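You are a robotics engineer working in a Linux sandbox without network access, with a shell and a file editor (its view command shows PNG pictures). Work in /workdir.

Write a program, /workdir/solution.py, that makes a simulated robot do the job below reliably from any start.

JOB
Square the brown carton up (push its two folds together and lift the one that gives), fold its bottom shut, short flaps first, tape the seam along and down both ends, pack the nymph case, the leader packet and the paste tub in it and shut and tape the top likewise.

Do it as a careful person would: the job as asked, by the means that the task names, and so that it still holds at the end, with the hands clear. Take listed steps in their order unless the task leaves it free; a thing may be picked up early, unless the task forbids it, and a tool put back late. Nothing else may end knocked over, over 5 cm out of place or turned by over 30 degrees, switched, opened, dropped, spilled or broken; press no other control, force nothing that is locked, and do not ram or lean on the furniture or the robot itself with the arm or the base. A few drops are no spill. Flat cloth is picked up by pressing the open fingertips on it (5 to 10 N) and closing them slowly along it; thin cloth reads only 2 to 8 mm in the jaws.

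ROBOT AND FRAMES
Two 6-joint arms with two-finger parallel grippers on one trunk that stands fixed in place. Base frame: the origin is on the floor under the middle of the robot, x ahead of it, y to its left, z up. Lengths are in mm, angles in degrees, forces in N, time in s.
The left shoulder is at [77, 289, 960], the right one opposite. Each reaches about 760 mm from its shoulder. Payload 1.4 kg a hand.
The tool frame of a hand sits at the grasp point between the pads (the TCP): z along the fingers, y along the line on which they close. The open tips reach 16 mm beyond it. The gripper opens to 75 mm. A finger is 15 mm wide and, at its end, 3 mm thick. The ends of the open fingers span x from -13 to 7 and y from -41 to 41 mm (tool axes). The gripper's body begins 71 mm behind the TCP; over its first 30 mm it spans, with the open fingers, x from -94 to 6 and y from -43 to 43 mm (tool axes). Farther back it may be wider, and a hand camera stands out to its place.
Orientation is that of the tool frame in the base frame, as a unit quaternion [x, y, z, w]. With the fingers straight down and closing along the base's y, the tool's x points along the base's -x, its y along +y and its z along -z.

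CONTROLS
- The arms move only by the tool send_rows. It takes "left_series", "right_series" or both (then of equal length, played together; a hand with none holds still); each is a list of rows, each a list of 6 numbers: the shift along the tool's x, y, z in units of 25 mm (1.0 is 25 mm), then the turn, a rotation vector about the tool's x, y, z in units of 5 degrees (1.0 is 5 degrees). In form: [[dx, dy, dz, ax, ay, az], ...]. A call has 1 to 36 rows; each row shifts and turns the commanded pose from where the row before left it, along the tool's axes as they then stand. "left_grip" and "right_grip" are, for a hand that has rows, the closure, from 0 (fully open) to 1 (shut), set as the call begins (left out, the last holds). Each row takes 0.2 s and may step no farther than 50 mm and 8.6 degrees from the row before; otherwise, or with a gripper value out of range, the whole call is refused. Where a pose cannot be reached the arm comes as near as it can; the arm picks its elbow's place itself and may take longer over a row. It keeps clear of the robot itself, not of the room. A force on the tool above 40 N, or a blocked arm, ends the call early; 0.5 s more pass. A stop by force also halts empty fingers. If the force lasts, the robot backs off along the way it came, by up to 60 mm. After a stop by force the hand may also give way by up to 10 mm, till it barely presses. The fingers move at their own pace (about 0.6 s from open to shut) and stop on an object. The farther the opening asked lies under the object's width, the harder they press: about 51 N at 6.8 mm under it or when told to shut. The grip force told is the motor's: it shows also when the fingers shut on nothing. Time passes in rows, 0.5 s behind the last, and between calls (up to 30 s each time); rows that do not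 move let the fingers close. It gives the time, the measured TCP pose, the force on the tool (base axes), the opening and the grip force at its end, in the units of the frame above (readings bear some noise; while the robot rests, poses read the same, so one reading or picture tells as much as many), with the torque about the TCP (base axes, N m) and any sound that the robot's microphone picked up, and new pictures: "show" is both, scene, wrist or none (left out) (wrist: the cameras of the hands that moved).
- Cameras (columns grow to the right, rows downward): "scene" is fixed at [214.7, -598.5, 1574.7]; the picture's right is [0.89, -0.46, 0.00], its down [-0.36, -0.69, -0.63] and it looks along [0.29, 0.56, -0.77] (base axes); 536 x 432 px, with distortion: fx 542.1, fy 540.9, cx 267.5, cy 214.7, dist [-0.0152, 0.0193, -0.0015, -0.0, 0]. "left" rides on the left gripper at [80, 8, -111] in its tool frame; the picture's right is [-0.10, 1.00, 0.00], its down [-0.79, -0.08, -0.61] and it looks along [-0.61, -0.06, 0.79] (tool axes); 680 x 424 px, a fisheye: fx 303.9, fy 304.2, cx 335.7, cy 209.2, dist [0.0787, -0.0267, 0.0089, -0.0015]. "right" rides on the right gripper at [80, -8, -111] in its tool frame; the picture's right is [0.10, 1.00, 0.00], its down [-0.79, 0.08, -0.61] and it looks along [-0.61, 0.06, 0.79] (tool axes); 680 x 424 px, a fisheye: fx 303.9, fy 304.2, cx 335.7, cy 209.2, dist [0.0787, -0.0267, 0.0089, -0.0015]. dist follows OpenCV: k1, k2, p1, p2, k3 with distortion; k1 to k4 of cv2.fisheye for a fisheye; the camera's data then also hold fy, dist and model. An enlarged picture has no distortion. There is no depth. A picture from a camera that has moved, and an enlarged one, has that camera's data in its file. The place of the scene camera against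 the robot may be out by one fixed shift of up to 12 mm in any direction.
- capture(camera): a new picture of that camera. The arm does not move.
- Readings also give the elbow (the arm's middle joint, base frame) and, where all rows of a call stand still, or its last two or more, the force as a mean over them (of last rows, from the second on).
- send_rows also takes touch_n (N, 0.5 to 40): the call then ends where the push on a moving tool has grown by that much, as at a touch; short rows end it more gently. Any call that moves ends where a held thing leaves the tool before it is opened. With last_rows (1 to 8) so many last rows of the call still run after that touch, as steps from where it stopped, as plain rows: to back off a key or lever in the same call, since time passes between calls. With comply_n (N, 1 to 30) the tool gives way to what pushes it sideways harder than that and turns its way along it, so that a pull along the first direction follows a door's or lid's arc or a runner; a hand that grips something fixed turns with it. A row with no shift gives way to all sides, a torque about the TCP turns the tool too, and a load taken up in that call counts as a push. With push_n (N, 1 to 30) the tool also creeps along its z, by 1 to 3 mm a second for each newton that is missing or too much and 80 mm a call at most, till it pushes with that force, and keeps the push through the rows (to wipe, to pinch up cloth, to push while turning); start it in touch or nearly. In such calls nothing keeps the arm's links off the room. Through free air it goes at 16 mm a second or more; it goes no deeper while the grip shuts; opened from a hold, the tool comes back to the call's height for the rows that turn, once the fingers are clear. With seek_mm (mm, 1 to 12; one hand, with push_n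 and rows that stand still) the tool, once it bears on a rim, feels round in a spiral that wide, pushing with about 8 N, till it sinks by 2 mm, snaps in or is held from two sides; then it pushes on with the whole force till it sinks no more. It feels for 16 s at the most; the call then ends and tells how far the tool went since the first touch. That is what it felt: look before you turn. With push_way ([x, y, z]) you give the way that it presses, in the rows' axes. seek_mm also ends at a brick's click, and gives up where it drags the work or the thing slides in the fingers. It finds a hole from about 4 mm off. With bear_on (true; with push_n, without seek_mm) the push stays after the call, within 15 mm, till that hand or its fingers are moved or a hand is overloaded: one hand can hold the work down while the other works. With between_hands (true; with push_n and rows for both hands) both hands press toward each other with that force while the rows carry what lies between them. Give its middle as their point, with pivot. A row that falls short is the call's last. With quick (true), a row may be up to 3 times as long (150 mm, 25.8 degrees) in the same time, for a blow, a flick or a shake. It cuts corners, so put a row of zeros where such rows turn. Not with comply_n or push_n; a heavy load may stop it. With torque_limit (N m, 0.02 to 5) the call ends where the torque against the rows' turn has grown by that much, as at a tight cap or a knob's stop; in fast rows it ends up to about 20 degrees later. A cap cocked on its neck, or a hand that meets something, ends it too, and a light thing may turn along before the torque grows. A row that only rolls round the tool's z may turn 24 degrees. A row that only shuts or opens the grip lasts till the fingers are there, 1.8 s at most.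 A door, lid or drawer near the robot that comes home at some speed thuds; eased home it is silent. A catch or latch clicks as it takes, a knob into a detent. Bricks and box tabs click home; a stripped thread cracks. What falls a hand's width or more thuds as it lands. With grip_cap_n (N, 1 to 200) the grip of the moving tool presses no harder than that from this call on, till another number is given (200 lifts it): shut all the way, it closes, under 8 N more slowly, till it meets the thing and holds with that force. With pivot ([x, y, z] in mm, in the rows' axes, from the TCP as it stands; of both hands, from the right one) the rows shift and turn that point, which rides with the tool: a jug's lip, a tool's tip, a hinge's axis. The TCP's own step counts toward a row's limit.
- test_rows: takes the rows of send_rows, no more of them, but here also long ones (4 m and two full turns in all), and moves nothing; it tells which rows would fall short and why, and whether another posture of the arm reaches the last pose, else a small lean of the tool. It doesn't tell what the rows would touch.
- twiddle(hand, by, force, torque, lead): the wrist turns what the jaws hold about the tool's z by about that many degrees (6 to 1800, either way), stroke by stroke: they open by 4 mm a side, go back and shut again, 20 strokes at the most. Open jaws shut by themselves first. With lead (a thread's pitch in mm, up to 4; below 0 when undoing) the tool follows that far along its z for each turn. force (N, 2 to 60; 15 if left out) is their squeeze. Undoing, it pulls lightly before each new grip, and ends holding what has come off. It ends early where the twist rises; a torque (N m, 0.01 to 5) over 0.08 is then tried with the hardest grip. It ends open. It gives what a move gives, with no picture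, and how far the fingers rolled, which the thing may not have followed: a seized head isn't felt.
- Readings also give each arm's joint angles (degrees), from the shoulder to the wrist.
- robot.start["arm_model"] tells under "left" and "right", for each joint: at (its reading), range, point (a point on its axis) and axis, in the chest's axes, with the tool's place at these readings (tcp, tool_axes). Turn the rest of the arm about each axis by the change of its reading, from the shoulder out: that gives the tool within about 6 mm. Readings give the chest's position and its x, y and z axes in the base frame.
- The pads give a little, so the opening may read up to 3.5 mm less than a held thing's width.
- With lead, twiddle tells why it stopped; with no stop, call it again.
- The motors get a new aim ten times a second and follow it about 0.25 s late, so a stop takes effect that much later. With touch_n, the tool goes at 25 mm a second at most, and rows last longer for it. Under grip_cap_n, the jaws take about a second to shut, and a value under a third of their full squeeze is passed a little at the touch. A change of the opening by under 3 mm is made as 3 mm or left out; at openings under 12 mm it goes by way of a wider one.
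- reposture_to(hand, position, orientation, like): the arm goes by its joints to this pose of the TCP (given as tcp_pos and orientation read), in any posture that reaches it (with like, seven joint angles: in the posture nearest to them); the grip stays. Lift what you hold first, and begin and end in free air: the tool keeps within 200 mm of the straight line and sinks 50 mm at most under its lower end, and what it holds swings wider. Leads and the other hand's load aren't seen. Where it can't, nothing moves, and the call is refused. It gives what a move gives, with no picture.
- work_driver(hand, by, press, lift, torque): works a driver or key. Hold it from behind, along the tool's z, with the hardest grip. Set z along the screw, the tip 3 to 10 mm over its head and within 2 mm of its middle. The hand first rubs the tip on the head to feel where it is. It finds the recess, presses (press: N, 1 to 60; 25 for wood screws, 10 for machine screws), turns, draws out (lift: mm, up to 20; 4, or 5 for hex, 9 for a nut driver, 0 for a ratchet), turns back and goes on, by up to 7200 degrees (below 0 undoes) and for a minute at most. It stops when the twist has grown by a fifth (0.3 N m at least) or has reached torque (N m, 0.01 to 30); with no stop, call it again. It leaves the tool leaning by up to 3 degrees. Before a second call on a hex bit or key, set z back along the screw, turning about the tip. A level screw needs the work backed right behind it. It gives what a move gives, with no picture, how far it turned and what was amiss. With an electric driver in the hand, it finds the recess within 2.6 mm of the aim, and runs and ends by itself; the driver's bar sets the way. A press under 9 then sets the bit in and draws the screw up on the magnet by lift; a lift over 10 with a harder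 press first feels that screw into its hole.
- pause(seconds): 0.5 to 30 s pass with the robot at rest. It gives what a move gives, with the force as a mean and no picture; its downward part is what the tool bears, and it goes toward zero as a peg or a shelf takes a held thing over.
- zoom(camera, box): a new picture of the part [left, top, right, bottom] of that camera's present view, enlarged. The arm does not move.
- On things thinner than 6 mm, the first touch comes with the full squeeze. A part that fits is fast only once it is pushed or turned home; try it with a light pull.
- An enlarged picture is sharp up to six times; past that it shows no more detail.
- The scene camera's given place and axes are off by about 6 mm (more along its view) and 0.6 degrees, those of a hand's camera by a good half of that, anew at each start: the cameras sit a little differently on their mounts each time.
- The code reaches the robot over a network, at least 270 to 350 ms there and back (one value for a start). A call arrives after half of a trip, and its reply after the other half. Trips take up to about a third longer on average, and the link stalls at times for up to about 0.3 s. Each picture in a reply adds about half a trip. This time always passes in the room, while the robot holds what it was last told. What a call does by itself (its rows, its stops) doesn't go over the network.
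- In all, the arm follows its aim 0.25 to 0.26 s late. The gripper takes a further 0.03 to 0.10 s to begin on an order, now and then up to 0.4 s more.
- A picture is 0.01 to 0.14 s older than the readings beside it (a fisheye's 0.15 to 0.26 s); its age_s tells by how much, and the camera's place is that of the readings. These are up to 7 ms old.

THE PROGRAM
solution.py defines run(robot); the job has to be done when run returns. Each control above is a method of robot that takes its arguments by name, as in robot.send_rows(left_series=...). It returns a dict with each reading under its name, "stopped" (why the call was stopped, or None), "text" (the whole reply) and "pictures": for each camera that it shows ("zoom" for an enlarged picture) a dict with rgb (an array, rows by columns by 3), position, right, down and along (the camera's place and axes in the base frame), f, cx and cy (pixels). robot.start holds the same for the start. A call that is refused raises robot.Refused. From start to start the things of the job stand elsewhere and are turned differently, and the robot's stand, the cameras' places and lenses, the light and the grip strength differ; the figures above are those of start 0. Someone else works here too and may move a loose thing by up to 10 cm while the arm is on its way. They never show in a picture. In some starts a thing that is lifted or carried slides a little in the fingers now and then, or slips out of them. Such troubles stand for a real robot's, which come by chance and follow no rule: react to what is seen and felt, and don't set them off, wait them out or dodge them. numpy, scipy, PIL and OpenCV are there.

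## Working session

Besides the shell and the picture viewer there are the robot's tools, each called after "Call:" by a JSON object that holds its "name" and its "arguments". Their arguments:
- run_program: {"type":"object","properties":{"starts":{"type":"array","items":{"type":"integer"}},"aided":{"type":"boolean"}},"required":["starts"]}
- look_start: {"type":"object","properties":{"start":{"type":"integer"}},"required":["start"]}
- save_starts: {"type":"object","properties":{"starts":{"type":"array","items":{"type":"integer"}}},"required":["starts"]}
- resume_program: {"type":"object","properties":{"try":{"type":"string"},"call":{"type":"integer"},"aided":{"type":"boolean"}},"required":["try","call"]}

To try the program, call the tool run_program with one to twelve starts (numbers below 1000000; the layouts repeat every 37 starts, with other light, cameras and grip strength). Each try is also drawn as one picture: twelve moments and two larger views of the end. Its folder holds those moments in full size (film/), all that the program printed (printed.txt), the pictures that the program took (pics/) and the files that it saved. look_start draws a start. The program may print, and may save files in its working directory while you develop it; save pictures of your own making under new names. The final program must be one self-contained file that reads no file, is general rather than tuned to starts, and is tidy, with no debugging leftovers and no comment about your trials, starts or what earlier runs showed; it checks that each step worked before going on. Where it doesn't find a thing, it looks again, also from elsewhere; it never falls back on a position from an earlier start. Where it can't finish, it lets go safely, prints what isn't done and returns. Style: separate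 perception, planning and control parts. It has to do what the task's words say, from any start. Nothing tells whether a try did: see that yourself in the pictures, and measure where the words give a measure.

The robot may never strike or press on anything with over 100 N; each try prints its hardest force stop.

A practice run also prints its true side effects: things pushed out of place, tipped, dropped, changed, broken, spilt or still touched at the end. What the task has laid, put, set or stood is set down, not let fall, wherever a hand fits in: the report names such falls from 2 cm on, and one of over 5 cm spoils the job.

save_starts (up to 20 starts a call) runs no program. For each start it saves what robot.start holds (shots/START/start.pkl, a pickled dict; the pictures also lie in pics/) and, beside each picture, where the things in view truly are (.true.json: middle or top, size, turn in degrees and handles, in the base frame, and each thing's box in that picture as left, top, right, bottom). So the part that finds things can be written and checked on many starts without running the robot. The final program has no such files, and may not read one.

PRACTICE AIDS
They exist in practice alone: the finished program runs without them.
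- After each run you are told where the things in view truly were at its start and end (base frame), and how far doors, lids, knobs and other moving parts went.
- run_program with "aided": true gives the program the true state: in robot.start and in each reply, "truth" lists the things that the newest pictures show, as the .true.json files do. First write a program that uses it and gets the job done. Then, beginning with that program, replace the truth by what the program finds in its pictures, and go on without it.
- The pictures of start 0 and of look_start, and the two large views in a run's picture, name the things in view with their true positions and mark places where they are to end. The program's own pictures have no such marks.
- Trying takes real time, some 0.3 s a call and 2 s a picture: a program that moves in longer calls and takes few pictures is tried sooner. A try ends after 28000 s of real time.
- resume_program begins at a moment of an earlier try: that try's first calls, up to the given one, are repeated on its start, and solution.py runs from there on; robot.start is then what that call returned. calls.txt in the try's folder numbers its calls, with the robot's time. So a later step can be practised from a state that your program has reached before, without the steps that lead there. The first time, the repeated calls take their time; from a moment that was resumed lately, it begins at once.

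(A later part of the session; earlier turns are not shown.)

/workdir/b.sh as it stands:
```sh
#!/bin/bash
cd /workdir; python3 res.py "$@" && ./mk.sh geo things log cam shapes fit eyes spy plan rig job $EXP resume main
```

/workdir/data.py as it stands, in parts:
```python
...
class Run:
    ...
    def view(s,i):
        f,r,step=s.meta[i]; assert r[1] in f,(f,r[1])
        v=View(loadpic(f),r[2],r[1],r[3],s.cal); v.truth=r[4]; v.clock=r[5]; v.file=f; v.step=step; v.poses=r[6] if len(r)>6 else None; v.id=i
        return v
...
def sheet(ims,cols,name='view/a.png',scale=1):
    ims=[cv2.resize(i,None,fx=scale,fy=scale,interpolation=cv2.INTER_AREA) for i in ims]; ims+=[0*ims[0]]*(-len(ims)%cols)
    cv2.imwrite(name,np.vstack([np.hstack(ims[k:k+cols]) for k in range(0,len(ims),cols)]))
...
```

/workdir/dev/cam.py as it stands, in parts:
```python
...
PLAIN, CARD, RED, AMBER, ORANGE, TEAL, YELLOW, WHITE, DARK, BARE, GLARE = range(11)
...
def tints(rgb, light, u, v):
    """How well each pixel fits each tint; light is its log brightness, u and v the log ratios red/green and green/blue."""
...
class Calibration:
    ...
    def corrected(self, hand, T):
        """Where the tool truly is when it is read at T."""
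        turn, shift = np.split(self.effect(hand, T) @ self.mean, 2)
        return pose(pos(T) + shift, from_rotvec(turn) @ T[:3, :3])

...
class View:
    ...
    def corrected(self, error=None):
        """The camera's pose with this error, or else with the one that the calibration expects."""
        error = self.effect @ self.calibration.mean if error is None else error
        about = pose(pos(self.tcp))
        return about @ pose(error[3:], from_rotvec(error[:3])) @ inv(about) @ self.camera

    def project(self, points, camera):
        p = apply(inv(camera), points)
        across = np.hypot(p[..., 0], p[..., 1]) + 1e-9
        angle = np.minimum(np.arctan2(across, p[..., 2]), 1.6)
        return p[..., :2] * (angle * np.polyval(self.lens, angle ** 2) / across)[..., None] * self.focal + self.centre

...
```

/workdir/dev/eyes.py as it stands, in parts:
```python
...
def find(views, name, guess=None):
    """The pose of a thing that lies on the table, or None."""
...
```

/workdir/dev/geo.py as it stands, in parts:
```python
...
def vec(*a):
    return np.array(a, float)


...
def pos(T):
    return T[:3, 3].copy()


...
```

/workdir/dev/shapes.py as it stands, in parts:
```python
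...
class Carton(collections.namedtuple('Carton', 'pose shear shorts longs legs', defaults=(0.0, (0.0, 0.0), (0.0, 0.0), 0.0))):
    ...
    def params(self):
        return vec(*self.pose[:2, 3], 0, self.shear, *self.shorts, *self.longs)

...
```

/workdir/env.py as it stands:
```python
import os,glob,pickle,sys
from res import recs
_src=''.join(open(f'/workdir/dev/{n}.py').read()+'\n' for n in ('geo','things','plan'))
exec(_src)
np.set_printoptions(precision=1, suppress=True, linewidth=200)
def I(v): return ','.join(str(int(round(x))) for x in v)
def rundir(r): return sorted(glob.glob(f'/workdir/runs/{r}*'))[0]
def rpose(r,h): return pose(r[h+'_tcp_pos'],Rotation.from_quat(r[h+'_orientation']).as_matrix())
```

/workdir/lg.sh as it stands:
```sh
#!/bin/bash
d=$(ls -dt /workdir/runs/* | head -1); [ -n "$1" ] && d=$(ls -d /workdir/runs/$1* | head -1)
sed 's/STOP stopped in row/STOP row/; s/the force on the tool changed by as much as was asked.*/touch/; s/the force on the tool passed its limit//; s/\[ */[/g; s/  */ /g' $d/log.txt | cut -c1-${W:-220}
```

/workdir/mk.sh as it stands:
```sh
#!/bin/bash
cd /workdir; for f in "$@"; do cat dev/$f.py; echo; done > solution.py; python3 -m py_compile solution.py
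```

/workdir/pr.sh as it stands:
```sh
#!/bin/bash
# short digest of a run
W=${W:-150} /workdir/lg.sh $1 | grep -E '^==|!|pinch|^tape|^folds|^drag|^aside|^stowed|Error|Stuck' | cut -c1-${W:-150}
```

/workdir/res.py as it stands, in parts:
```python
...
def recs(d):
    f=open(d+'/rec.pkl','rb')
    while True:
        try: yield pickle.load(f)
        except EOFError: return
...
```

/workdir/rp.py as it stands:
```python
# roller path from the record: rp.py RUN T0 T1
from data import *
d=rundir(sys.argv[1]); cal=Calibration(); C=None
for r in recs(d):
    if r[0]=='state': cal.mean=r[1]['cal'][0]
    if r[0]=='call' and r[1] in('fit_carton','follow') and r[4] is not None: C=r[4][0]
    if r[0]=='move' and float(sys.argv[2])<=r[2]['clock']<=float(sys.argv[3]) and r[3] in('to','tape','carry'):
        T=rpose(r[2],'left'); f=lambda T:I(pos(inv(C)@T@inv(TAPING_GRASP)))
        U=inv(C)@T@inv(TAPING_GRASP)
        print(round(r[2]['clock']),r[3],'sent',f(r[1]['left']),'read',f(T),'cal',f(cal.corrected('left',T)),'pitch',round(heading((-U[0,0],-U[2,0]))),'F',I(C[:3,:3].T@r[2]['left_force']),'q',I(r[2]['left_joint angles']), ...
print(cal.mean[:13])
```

```bash
cd /workdir; for s in 37 71 59; do echo "#### $s"; W=190 ./pr.sh 086_start$s; done
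```

```text
#### 37
== 0 make room for the carton
tape ground 345.0 690.0 0,0,0,3,1,-2,3 0,0,0,3,-2,0,-1
aside paste tub 418,-249,746 yaw0 415,-505,746 yaw-45 30
aside leader packet 483,-345,744 yaw34 408,-337,744 yaw-6 21
drag nymph case 626,-326,743 -107,-55,0 -8
== 1 square the carton up
folds 324 322
folds 324 292
== 2 stand it bottom up
pinch 2.7
== 3 lay the tape gun ready
== 4 shut and tape the bottom
 > fit_carton v34 450,14,846 yaw28 sh3 S113,95 L0,49 err 4,-8 -0 f0,14,5,1,1 !BAD [911 0.86 0.98]
 > fit_carton v36 451,15,846 yaw28 sh2 S114,94 L50,50 err 5,-7 -0 f0,16,4,3,2 !BAD [834 0.85 0.99]
tape riprip | rip | ripripripripriprip, ripripriprip | | snap 55
tape seen [100. 100. 0.] ['98,112', '98,109', '1,5']
#792 retreat l 716,140,1040 d17,2,-10 r1,-3,0 F-2,0,-4 w22 m-2 !left hand ous far as the arm can: row 3 (row 3: the arm is stretched; short by 4.0 mm and 0.0 degrees) 
#795 retreat l 724,140,1016 d18,9,-5 r1,-1,1 F-13,-1,-8 w22 m3 !STOP row 6 (left hand): at 40 N (the readings are from after the !left hand ou far as the arm can: row 6 (row 6: the arm is st
tape seen [100. 100. 0.] ['82,88', '99,109', '3,9']
#899 to l 418,-56,1093 d13,10,3 r0,-5,1 F-4,2,4 w22 m58 !left hand ou arm can: row 2 (row 2: the arm would meet the other arm; short by 7.0 mm and 0.0 degrees) 
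#900 retreat l 418,-56,1093 d13,10,3 r0,-5,1 F-2,2,4 w22 m58 !left hand ou arm can: row 1 (row 1: the arm would meet the other arm; short by 4.0 mm and 0.0 degrees) 
#901 retreat l 418,-55,1094 d13,11,3 r1,-4,1 F-1,0,-2 w22 m58 !left hand ou arm can: row 1 (row 1: the arm would meet the other arm; short by 5.0 mm and 0.0 degrees) 
#902 carry l 422,-50,1094 d14,12,6 r0,-4,1 F-2,1,2 w22 m58 !left hand ou arm can: row 1 (row 1: the arm would meet the other arm; short by 9.0 mm and 3.0 degrees) 
!! File "solution.py", line 1984, in put_down
 raise Stuck('the tape gun was stopped')
<run_path>.Stuck: the tape gun was stopped
#903 carry l 422,-50,1094 d14,12,6 r0,-4,1 F-1,2,1 w22 m58 !left hand ouarm can: row 1 (row 1: the arm would meet the other arm; short by 19.0 mm and 5.0 degrees) 
#### 71
== 0 make room for the carton
 > find v0 nymph None! [194 0.55 0.09] [0 0.00 0.00] [9 0.52 0.00]
 > find v0 paste None! [321 0.95 0.70] [271 0.95 0.35] [59 0.68 0.34]
tape ground 345.0 680.0 0,1,0,3,1,-1,2 0,0,0,3,2,-3,-2
aside paste tub 459,-46,746 yaw0 410,-583,746 yaw-159 30
drag leader packet 549,-86,744 -73,-32,0 20
aside leader packet 475,-117,744 yaw62 425,-486,744 yaw-27 30
drag nymph case 738,-156,743 -240,13,0 12
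 > find v21 nymph None! [-5 0.37 0.29] [55 0.50 0.43] [38 0.46 0.35]
 > find v22 nymph None! [26 0.56 0.28] [26 0.55 0.29] [21 0.52 0.25]
 > find v23 nymph None! [0 0.00 0.00] [39 0.61 0.29] [49 0.62 0.29]
 > find v26 nymph None! [473 0.86 0.38] [41 0.68 0.28] [-23 0.16 0.32]
!! ~~~~~~~~~~~~^^^^^^
 raise Stuck(f'the {what} is not to be seen')
<run_path>.Stuck: the nymph case is not to be seen
#### 59
== 0 make room for the carton
 > find v0 nymph None! [85 0.81 0.66] [72 0.77 0.67] [143 0.59 0.38]
tape ground 295.0 620.0 1,1,0,-1,0,0,1 0,0,0,-1,2,-1,-2
 > find v12 paste None! [155 0.91 0.63] [34 0.64 0.25] [-13 0.21 0.00]
aside paste tub 410,-58,746 yaw-0 363,-545,746 yaw-69 30
drag leader packet 546,-85,744 -73,-32,0 37
aside leader packet 472,-120,744 yaw54 380,-442,744 yaw-24 30
drag nymph case 711,-124,743 -251,67,0 46
aside nymph case 474,-60,743 yaw126 406,-355,743 yaw-9 30
== 1 square the carton up
folds 324 323
folds 324 296
== 2 stand it bottom up
pinch 2.7
== 3 lay the tape gun ready
== 4 shut and tape the bottom
#418 start_shorts l 522,146,1006 d-10,3,1 r-1,0,3 F-4,2,-1 w0 m-2 r 288,-380,1045 d8,0,10 r1,0,1 F2,0,2 w0 m5 !left hand ouw 24 (row 24: joint 6 at its end (1 is at the shoulder); short by 1
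#419 start_shorts l 523,140,1001 d-11,1,3 r-1,0,3 F-3,2,-2 w0 m-3 !left hand ourow 1 (row 1: joint 6 at its end (1 is at the shoulder); short by 18.0 mm and 5.0 degrees) 
tape riprip | rip | ripripripriprip, riprip, ripriprip | rip | snap 55
tape seen [100. 100. 100.] ['97,108', '80,106', '77,86']
== 5 turn the carton over
pinch 2.5
== 6 pack the items
stowed nymph case -1,54,-19
stowed leader packet 0,-37,-1
 > find v87 paste None! [257 0.92 0.57] [109 0.90 0.28] [68 0.80 0.22]
 > find v89 paste None! [266 0.89 0.72] [113 0.91 0.27] [67 0.78 0.24]
 > find v91 paste None! [257 0.89 0.55] [118 0.91 0.24] [2 0.39 0.00]
 > find v93 paste None! [251 0.91 0.44] [56 0.78 0.24] [110 0.89 0.22]
 > find v95 paste None! [260 0.91 0.59] [129 0.91 0.29] [54 0.72 0.24]
 > find v97 paste None! [256 0.92 0.54] [128 0.91 0.29] [17 0.44 0.01]
 > find v99 paste None! [258 0.89 0.56] [100 0.83 0.20] [55 0.74 0.25]
 > find v101 paste None! [254 0.91 0.51] [123 0.91 0.28] [12 0.47 0.01]
!! Traceback (most recent call last):
 raise Stuck(f'the {name} could not be picked up')
<run_path>.Stuck: the paste tub could not be picked up
```

```bash
cd /workdir && for s in 40 54 55; do echo "#### $s"; W=150 ./pr.sh 086_start$s | grep -v '^==' ; done
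```

```text
#### 40
tape ground 200.0 535.0 0,1,0,4,0,-1,1 0,0,0,-5,-1,2,-2
aside paste tub 257,-85,746 yaw0 316,-508,746 yaw-84 30
aside leader packet 327,-3,744 yaw12 410,-583,744 yaw6 30
drag nymph case 586,-88,743 -93,-37,0 19
aside nymph case 490,-122,743 yaw87 288,-402,743 yaw-24 30
folds 328 327
folds 328 295
pinch 2.9
tape riprip | rip | ripripripriprip, ripripripripriprip | ripriprip | snap 55
tape seen [100. 100. 100.] ['105,122', '82,93', '77,106']
pinch 2.5
stowed nymph case -2,55,-19
stowed leader packet 0,-43,3
stowed paste tub 0,43,11
tape riprip | rip | ripripripripripripripriprip, rip | ripriprip | snap, ripsnap 55
tape seen [100. 100. 100.] ['96,115', '87,95', '55,59']
#### 54
tape ground 245.0 565.0 0,0,0,0,0,1,-1 0,0,0,2,-1,0,-1
aside leader packet 369,-200,744 yaw71 332,-520,744 yaw-39 30
folds 327 326
folds 327 299
pinch 2.7
tape rip | rip | ripripripriprip, ripripripripriprip | ripriprip | snap 55
tape seen [100. 100. 100.] ['111,123', '87,94', '40,45']
pinch 2.7
stowed nymph case 0,57,-20
stowed leader packet 2,-40,-3
stowed paste tub 2,47,5
tape riprip | rip | ripripripriprip, ripripriprip | ripriprip, snap, rip | snap 55
tape seen [100. 100. 100.] ['112,123', '86,99', '81,86']
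#### 55
tape ground 245.0 595.0 0,0,0,3,0,-3,0 0,0,0,-2,-2,-1,-1
 > find v7 paste None! [253 0.94 0.67] [49 0.68 0.40] [-64 0.09 0.00]
 > find v8 paste None! [144 0.90 0.67] [57 0.73 0.43] [34 0.76 0.03]
 > find v10 paste None! [261 0.93 0.69] [60 0.77 0.42] [-48 0.00 0.00]
aside paste tub 357,-214,746 yaw0 332,-520,746 yaw-54 30
aside nymph case 462,-219,743 yaw-130 449,-320,743 yaw177 30
folds 326 325
folds 326 294
pinch 2.7
 > follow v54 None! true 389,42,846 yaw35 sh3 S91,100 L90,90 [242 0.56 0.96]
tape rip | rip | ripripripriprip, ripriprip, ripriprip | ripriprip | snap 55
tape seen [100. 100. 100.] ['96,110', '95,107', '55,59']
pinch 2.3
stowed nymph case -2,49,-20
stowed leader packet 0,-40,3
stowed paste tub 0,45,3
#1131 carry l 444,418,849 d-13,11,2 r1,0,3 F-1,-1,-1 w0 m33 !STOP row 6 (left hand): the held thing left the tool; the commanded pose is now the measu
tape riprip | rip | ripripripripriprip, ripripriprip | ripriprip | snap, ripsnap 55
tape seen [100. 100. 100.] ['109,121', '97,110', '64,87']
```

```bash
cd /workdir && export OMP_NUM_THREADS=1 && python3 - <<'E'
from data import *
ims=[]
for n,ids in (('086_start59',(87,93,12)),('086_start55',(7,8)),('086_start71',(0,20,21,22))):
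    R=Run(n); R.cal.mean,R.cal.covariance=([r[1]['cal'] for r in recs(R.dir) if r[0]=='state'] or [(R.cal.mean,R.cal.covariance)])[-1]
    for i in ids:
        c=[c for c in R.calls if c[0]=='find' and c[1][0]==i][-1]
        vs=[R.view(k) for k in c[1]]; find(vs,*c[2]); f=FITS[0]; v=f.views[0]
        p=v.project(pos(c[2][1]) if c[2][1] is not None else vec(*f.params[:2],746),v.corrected()).astype(int); r=90 if n[-2:]=='71' and i else 60
        im=np.pad(v.rgb[:,:,::-1],((r,r),(r,r),(0,0)))[p[1]:p[1]+2*r,p[0]:p[0]+2*r]
        t=np.pad(v.tints[YELLOW],r)[p[1]:p[1]+2*r,p[0]:p[0]+2*r]
        ims.append(np.vstack([cv2.resize(im,(200,200)),cv2.resize(np.uint8(np.dstack([t]*3)*255),(200,200))]))
sheet(ims,5)
E
W=170 ./lg.sh 086_start71 | grep -A9 '^drag nymph'
```

```text
drag nymph case 738,-156,743 -240,13,0 12
#142 drag_nearer r 727,-163,814 d1,-4,-12 r0,0,0 F-6,-1,1 w0 m18 
#143 drag_nearer r 730,-163,771 d4,-4,-10 r0,0,0 F1,-1,1 w0 m20 
#145 drag_nearer r 728,-159,774 d2,-1,-7 r0,-1,0 F2,0,-1 w0 m23 
#146 drag_nearer r 729,-160,775 d3,-1,-6 r0,-1,0 F-4,-1,0 w0 m23 touch 
#153 drag_nearer r 462,-159,754 d-1,-6,-8 r0,0,-1 F1,1,-2 w0 m61 
#154 drag_nearer r 499,-142,760 d6,-3,-2 r0,-2,0 F-2,-1,1 w0 m71 
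#156 drag_nearer r 485,-149,754 d1,-5,-7 r0,0,0 F2,1,-2 w0 m68 
#158 drag_nearer r 496,-147,862 d6,-1,-5 r1,-1,0 F0,0,-2 w0 m69 
#161 watch r 402,-197,930 d7,-4,-4 r0,-2,-1 F0,1,0 w75 m38 
```

View /workdir/view/a.png

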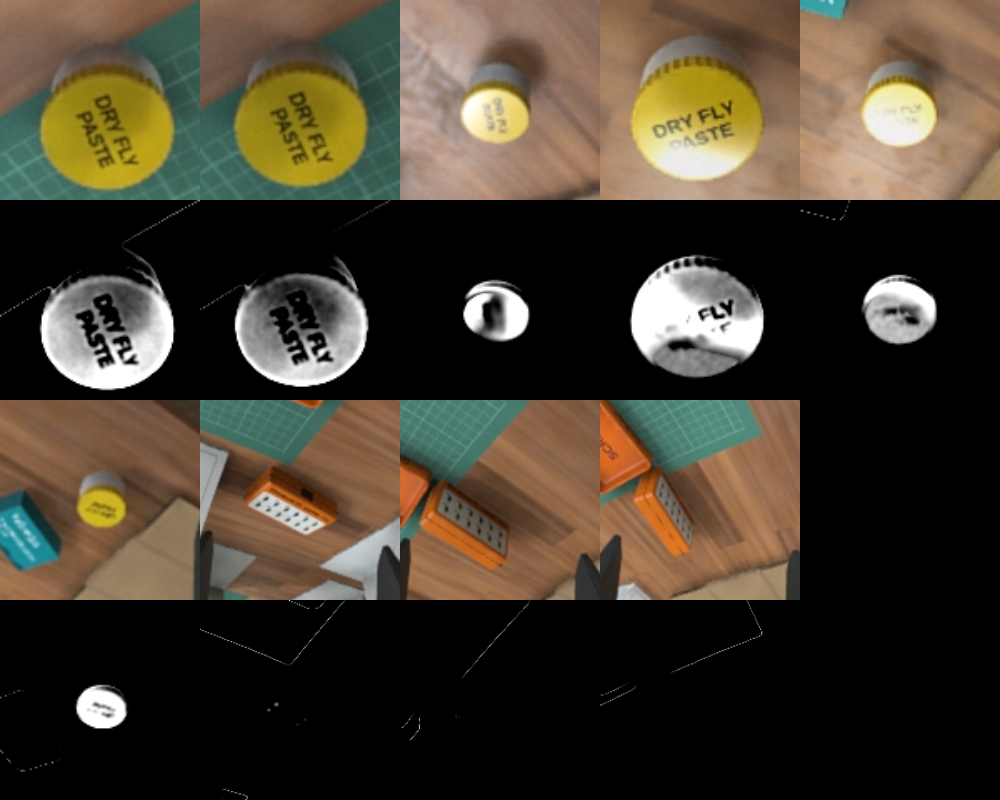

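```bash
cd /workdir && export OMP_NUM_THREADS=1 && W=170 ./lg.sh 086_start37 | awk '/^tape riprip/{exit} {print}' | grep -E 'roller|follow' | tail -8;  W=170 ./lg.sh 086_start37 | grep -B1 -m1 "^tape riprip" | head -1; python3 rp.py 086_start37 0 2000 > /tmp/rp.txt; awk '$1>=640 && $1<=700' /tmp/rp.txt | tail -24 | cut -c1-125
```

```text
 > follow v49 454,13,846 yaw30 sh1 S98,98 L90,90 err -1,-2 -0 f-1,0,0,-1,0 [404 0.90 0.91]
 > roller pred 45,-7,60 seen - true 50,-5,60 [404 0.90 0.91]
 > follow v50 454,13,846 yaw30 sh2 S98,98 L90,90 err 0,-1 -1 f-1,0,0,-1,0 [373 0.87 0.94]
 > roller pred 62,-5,60 seen - true 67,-4,59 [373 0.87 0.94]
 > follow v51 453,15,846 yaw30 sh2 S98,98 L90,90 err -1,0 -1 f-1,0,0,-1,0 [365 0.89 0.93]
 > roller pred 73,-3,60 seen 81,-1,61 true 81,-2,59 [202 0.71 0.70]
 > follow v52 453,15,846 yaw30 sh2 S98,98 L90,90 err -2,-1 -0 f-1,0,0,-1,0 [367 0.84 0.95]
 > roller pred 89,1,60 seen 92,2,61 true 91,2,58 [247 0.75 0.74]
#634 to l 622,110,1026 d31,13,-13 r3,-6,3 F8,3,-2 w22 m26 snapTraceback (most recent call last):
  File "/workdir/rp.py", line 9, in <module>
    U=inv(C)@T@inv(TAPING_GRASP)
      ~~~^^^
  File "<string>", line 72, in inv
TypeError: 'NoneType' object is not subscriptable
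```

```bash
cd /workdir/dev; wc -l *.py; cat b.sh mk.sh; ls ../runs | tail -8
```

```text
    69 base.py
   129 cam.py
    15 exp.py
   183 eyes.py
   254 fit.py
   175 geo.py
   830 job.py
    87 log.py
    22 main.py
    55 mot.py
   364 plan.py
     2 resume.py
   170 rig.py
    92 shapes.py
    41 spy.py
    29 sq.py
    18 stub.py
    31 things.py
    15 x.py
  2581 total
084_start10
085_start10
086_start37
086_start40
086_start54
086_start55
086_start59
086_start71cat: b.sh: No such file or directory
cat: mk.sh: No such file or directory
```

```bash
cd /workdir/dev; cat geo.py things.py cam.py
```

```text
import collections
import contextlib
import math

import cv2
import numpy as np
from scipy.linalg import block_diag
from scipy.spatial.transform import Rotation

# ---------------------------------------------------------------- geometry
# Poses are 4 x 4 matrices; lengths are in mm and angles in degrees.

X, Y, Z = np.eye(3)
HANDS = ('left', 'right')
SIDE = {'left': 1.0, 'right': -1.0}


def vec(*a):
    return np.array(a, float)


def unit(v):
    return np.asarray(v, float) / np.linalg.norm(v)


def sin(deg):
    return math.sin(math.radians(deg))


def cos(deg):
    return math.cos(math.radians(deg))


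def wrap(deg, period=360.0):
    return (deg + period / 2) % period - period / 2


def heading(v):
    return math.degrees(math.atan2(v[1], v[0]))


def from_rotvec(v):
    return Rotation.from_rotvec(np.radians(v)).as_matrix()


def rotvec(R):
    return np.degrees(Rotation.from_matrix(R[:3, :3]).as_rotvec())


def rot(axis, deg):
    return from_rotvec(unit(axis) * deg)


def frame(z, x):
    """The orientation with this z axis whose x axis lies nearest to the given one."""
    z = unit(z)
    x = unit(x - z * (x @ z))
    return np.column_stack([x, np.cross(z, x), z])


def pose(p=(0, 0, 0), R=np.eye(3)):
    T = np.eye(4)
    T[:3, :3], T[:3, 3] = R, p
    return T


def pos(T):
    return T[:3, 3].copy()


def inv(T):
    return pose(-T[:3, :3].T @ T[:3, 3], T[:3, :3].T)


def apply(T, points):
    return np.asarray(points, float) @ T[:3, :3].T + T[:3, 3]


def shifted(T, v):
    return pose(pos(T) + v, T[:3, :3])


def placed(x, y, z, yaw):
    return pose((x, y, z), rot(Z, yaw))


def blend(A, B, t):
    turn = rotvec(A[:3, :3].T @ B[:3, :3])
    return pose(pos(A) + t * (pos(B) - pos(A)), A[:3, :3] @ from_rotvec(t * turn))


def gap(A, B):
    """Distance and angle between two poses."""
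    return np.linalg.norm(pos(A) - pos(B)), np.linalg.norm(rotvec(A[:3, :3].T @ B[:3, :3]))


DOWN = frame(-Z, -X)
TIP = 16.0


def tip_at(p, R):
    """The tool pose that puts the fingertips at p."""
    return pose(p - TIP * R[:, 2], R)


def tip_of(T):
    return apply(T, (0, 0, TIP))


# ---------------------------------------------------------------- arm model

LIMITS = np.array([[-148, 173], [-88, 118], [2, 175], [-88, 88], [2, 178], [-118, 118]], float)
STIFFNESS = vec(300, 250, 250, 13, 13, 7)        # N m per radian
UPPER_ARM, FOREARM = 264.0, math.hypot(245, 60)
WRIST = vec(-44.0, 0, -166.3)                    # in the tool frame


def shoulder(hand):
    return vec(60, 300 * SIDE[hand], 960)


def joints(hand, T):
    """Joint angles for a tool pose, and the margin to the limits (below 0: out of reach)."""
    s = SIDE[hand]
    w = apply(T, WRIST) - shoulder(hand)
    azimuth = heading(w)
    R = rot(Z, -azimuth) @ T[:3, :3]
    yaw = math.degrees(math.asin(np.clip(R[1, 2], -1, 1)))
    pitch = wrap(math.degrees(math.atan2(-R[2, 2], R[0, 2])) - 90) + 90
    r = math.hypot(w[0], w[1]) - 20 - 74 * cos(pitch)
    h = w[2] + 74 * sin(pitch)
    d, a, b = math.hypot(r, h), UPPER_ARM, FOREARM
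    elbow = math.acos(np.clip((a * a + b * b - d * d) / (2 * a * b), -1, 1))
    lift = math.atan2(h, r) + math.acos(np.clip((a * a + d * d - b * b) / (2 * a * d), -1, 1))
    q2 = 90 - math.degrees(lift)
    q3 = 180 - math.degrees(elbow - math.atan2(60, 245))
    roll = heading((rot(Y, pitch) @ rot(Z, yaw) @ frame(X, -Z)).T @ R[:, 0])
    q = vec(-s * azimuth, q2, q3, pitch - q2 - q3 + 90, 90 + s * yaw, -s * roll)
    return q, min(np.min(q - LIMITS[:, 0]), np.min(LIMITS[:, 1] - q), a + b - d)


def forward(hand, q):
    """Tool pose for these joint angles, and the joints' centres from shoulder to wrist."""
    s = SIDE[hand]
    R = rot(Z, -s * q[0])
    points = [shoulder(hand) + R @ vec(20, 0, 0)]
    for angle, link in ((q[1], (0, 0, 264)), (q[2] - 90, (245, 0, 60)), (q[3], (74, 0, 0))):
        R = R @ rot(Y, angle)
        points.append(points[-1] + R @ vec(*link))
    R = R @ rot(Z, s * (q[4] - 90)) @ rot(X, -s * q[5]) @ frame(X, -Z)
    return pose(points[-1] - R @ WRIST, R), points


def jacobian(hand, T):
    """How the tool turns and shifts for each degree of each joint."""
    q, _ = joints(hand, T)
    here, *moved = (forward(hand, q + 0.01 * d)[0] for d in np.vstack([np.zeros(6), np.eye(6)]))
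    return np.column_stack([np.r_[rotvec(M @ inv(here)), pos(M) - pos(here)] for M in moved]) / 0.01


def loaded(hand, T, pushes):
    """The command with which the soft arm stands at T while it exerts these (force, point) pairs."""
    q, _ = joints(hand, T)
    here = forward(hand, q)[0]
    torque = np.zeros(6)
    for i in range(6):
        moved = forward(hand, q + 0.01 * np.eye(6)[i])[0]
        for force, at in pushes:
            point = apply(inv(T), at)
            torque[i] += (apply(moved, point) - apply(here, point)) @ force / 1000 / math.radians(0.01)
    return forward(hand, q + np.degrees(torque / STIFFNESS))[0] @ inv(here) @ T


def pressing(hand, T, force, at=None):
    return loaded(hand, T, [(force, tip_of(T) if at is None else at)])
# ---------------------------------------------------------------- the things of the job

TABLE = 730.0

# The carton's frame lies in the middle of its walls: x along the seam, z to the end being worked on.
HALF_LONG, HALF_SHORT, BOARD, FLAP = 100.0, 70.0, 3.5, 70.0
SHORT_HINGE, LONG_HINGE = 42.0, 46.0
SHUT_FACE = LONG_HINGE + BOARD
ON_FLAPS, ON_BOTTOM = TABLE + LONG_HINGE + FLAP, TABLE + 48
# The flat carton's frame lies under its middle: the bottom flaps point along -x, the folds lie on y.
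FOLD = HALF_LONG + HALF_SHORT
FLAT_SIZE = (2 * (LONG_HINGE + FLAP), 2 * FOLD, 11.0)

# The gun's frame lies in its roller: x from the handle to the roller, z along the roller's axis.
ROLLER, ROLLER_HALF = 12.0, 25.0
GUN_LEVEL = TABLE + 29
GUN_MIDDLE = vec(-141.5, 50.5, 0)
TAPE_ROLL = vec(-107.5, 60, 0)
GUN_WEIGHT = 5.0
ROLL_RADIUS = 54.0
GUN_OUTLINE = np.array([(x + r * cos(a), y + r * sin(a), 0) for a in range(0, 360, 30)
                        for x, y, r in ((0, 0, ROLLER), (-45, 25, 25), (*TAPE_ROLL[:2], ROLL_RADIUS))]
                       + [(u, v, 0) for u in range(-295, -160, 20) for v in (22, 45)])

CASE, PACKET, TUB = 'nymph case', 'leader packet', 'paste tub'
SIZE = {CASE: (96.0, 56.0, 26.0), PACKET: (80.0, 52.0, 28.0), TUB: (45.0, 45.0, 32.0)}


# What a hand's camera sees of its own gripper, in the tool frame; a finger's y counts from its pad.
FINGER = [(x, y, z) for x, depth, z in ((7, 2, 16), (-13, 2, 16), (7, 23, -56), (7, 23, -75), (-60, 23, -71)) for y in (0, depth)]
PALM = [(x, y, z) for x in (-90, 6) for y in range(-42, 43, 14) for z in (-71, -100)]
# ---------------------------------------------------------------- perception: the hands' cameras

PLAIN, CARD, RED, AMBER, ORANGE, TEAL, YELLOW, WHITE, DARK, BARE, GLARE = range(11)


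def rising(x, low, high):
    return np.clip((x - low) / (high - low), 0, 1)


def blurred(image, sigma):
    return cv2.GaussianBlur(image, (0, 0), sigma)


def tints(rgb, light, u, v):
    """How well each pixel fits each tint; light is its log brightness, u and v the log ratios red/green and green/blue."""
    grey = rising(np.hypot(u, v), 0.3, 0.15)
    wood = np.min([rising(v - u, 0.06, -0.01), rising(u, 0.1, 0.17), rising(u, 0.5, 0.42)], axis=0)
    rules = {PLAIN: [0 * u],
             CARD: [rising(v - u, -0.02, 0.08), rising(u, -0.08, 0.02), rising(v, 0.08, 0.16)],
             RED: [rising(u - v, 0.17, 0.4)],
             AMBER: [rising(v - u, 0.1, 0.3), rising(u, 0.15, 0.25)],
             ORANGE: [rising(u, 0.36, 0.48), rising(v, 0.2, 0.35)],
             TEAL: [rising(u, -0.1, -0.25), rising(v - u * 0.08, 0.1, 0.04)],
             YELLOW: [rising(v - 2 * u, 0.1, 0.3), rising(u, -0.1, -0.03), rising(light, 4.3, 4.7)],
             WHITE: [grey, rising(light, 4.6, 4.9)],
             DARK: [rising(light, 4.45, 4.1)],
             BARE: [np.maximum(wood, rising(u, -0.15, -0.3))],
             GLARE: [rising(rgb[..., 0], 200, 235), rising(rgb[..., 1], 225, 245)]}
    fits = np.array([np.min(rules[k], axis=0) for k in sorted(rules)], np.float32)
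    for k in (YELLOW, TEAL):
        fits[k] = np.maximum(fits[k], fits[GLARE] * cv2.dilate(fits[k], np.ones((61, 61))))
    return fits


class Calibration:
    """What the pictures have shown of the readings' errors.

    Each arm has six joint offsets, a sag, and a turn and a shift of the camera on its mount. The offsets turn
    the tool but hardly shift it where it points down ahead of the shoulder.
    """

    def __init__(self):
        self.zeroed = {h: jacobian(h, pose((400, 300 * SIDE[h], 800), DOWN)) * vec(0, 0, 0, 1, 1, 1)[:, None] for h in HANDS}
        spread = vec(0.6, 0.7, 0.6, 2.9, 1.7, 1.8, 3.5, 0.4, 0.4, 0.4, 2.5, 2.5, 3.5)
        self.mean, self.untaught = np.tile(-3.0 * (np.arange(13) == 6), 2), np.diag(np.tile(spread, 2) ** 2)
        self.covariance = self.untaught

    def effect(self, hand, T, camera=None):
        """The matrix that gives the turn and the shift of a tool or its camera."""
        mount = np.zeros((6, 6))
        if camera is not None:
            axes = camera[:3, :3]
            mount = np.block([[axes, 0 * axes], [np.radians(np.cross(axes.T, pos(T) - pos(camera)).T), axes]])
        own = np.column_stack([jacobian(hand, T) - self.zeroed[hand], np.eye(6)[5], mount])
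        return np.hstack([own * (h == hand) for h in HANDS])

    def corrected(self, hand, T):
        """Where the tool truly is when it is read at T."""
        turn, shift = np.split(self.effect(hand, T) @ self.mean, 2)
        return pose(pos(T) + shift, from_rotvec(turn) @ T[:3, :3])

    def expect(self, views):
        """The mean and the covariance of these views' errors."""
        effect = np.vstack([view.effect for view in views])
        play = np.diag(np.tile(vec(0.45, 0.45, 0.45, 2, 2, 2) ** 2, len(views)))
        return effect @ self.mean, effect @ self.covariance @ effect.T + play

    def learn(self, views, errors, covariance):
        expected, scatter = self.expect(views)
        gain = self.covariance @ np.vstack([view.effect for view in views]).T @ np.linalg.inv(scatter)
        self.mean = self.mean + gain @ (errors - expected)
        self.covariance = 0.99 * (self.covariance - gain @ (scatter - covariance) @ gain.T) + 0.01 * self.untaught


class View:
    """A picture of a hand's fisheye camera. Its error is a turn about the tool point and a shift."""

    def __init__(self, picture, tcp, hand, width, calibration):
        self.tcp, self.hand, self.calibration = tcp, hand, calibration
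        axes = np.column_stack([picture[k] for k in ('right', 'down', 'along')])
        self.camera = pose(picture['position'], Rotation.from_matrix(axes).as_matrix())
        self.focal = vec(picture['f'], picture['fy'])
        self.centre = vec(picture['cx'], picture['cy'])
        self.lens = np.r_[np.asarray(picture['dist'], float)[::-1], 1.0]
        rgb = blurred(np.asarray(picture['rgb'], np.float32), 0.9)
        logs = np.log(rgb + 10)
        light, u, v = logs.mean(2), logs[..., 0] - logs[..., 1], logs[..., 1] - logs[..., 2]
        self.colour = np.dstack([light, 2.5 * (v - u), u + v])
        self.tints = tints(rgb, light, blurred(u, 0.8), blurred(v, 0.8))
        self.clear = self.unhidden(width)
        self.mesh = 8 * np.argwhere(self.clear[::8, ::8])[:, ::-1]
        self.mesh_rays = self.rays(self.mesh, np.eye(4))
        self.effect = calibration.effect(hand, tcp, self.camera)
        self.rgb = picture['rgb']  #DEV
        self.id = len(SEEN) - 1  #DEV

    def corrected(self, error=None):
        """The camera's pose with this error, or else with the one that the calibration expects."""
        error = self.effect @ self.calibration.mean if error is None else error
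        about = pose(pos(self.tcp))
        return about @ pose(error[3:], from_rotvec(error[:3])) @ inv(about) @ self.camera

    def project(self, points, camera):
        p = apply(inv(camera), points)
        across = np.hypot(p[..., 0], p[..., 1]) + 1e-9
        angle = np.minimum(np.arctan2(across, p[..., 2]), 1.6)
        return p[..., :2] * (angle * np.polyval(self.lens, angle ** 2) / across)[..., None] * self.focal + self.centre

    def rays(self, pixels, camera):
        q = (np.asarray(pixels, float) - self.centre) / self.focal
        radius = np.linalg.norm(q, axis=-1, keepdims=True) + 1e-9
        angles = np.linspace(0, 1.6, 400)
        angle = np.interp(radius, angles * np.polyval(self.lens, angles ** 2), angles)
        ways = np.concatenate([q / radius * np.sin(angle), np.cos(angle)], axis=-1)
        return ways @ camera[:3, :3].T

    def unhidden(self, width):
        """The pixels that lie inside the lens's circle and beside the gripper."""
        clear = np.zeros(self.colour.shape[:2], np.uint8)
        cv2.circle(clear, tuple(int(c) for c in self.centre), 335, 1, -1)
        finger = [(x, width / 2 + y, z) for x, y, z in FINGER]
        for solid in (finger, finger * vec(1, -1, 1), PALM):
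            outline = cv2.convexHull(self.project(apply(self.tcp, solid), self.camera).astype(np.int32))
            cv2.fillConvexPoly(clear, outline, 0)
        return cv2.erode(clear, np.ones((9, 9)), borderValue=0)

    def sees(self, pixels):
        column, row = np.moveaxis(np.rint(pixels).astype(int), -1, 0)
        return self.clear[row.clip(0, self.clear.shape[0] - 1), column.clip(0, self.clear.shape[1] - 1)] > 0
```

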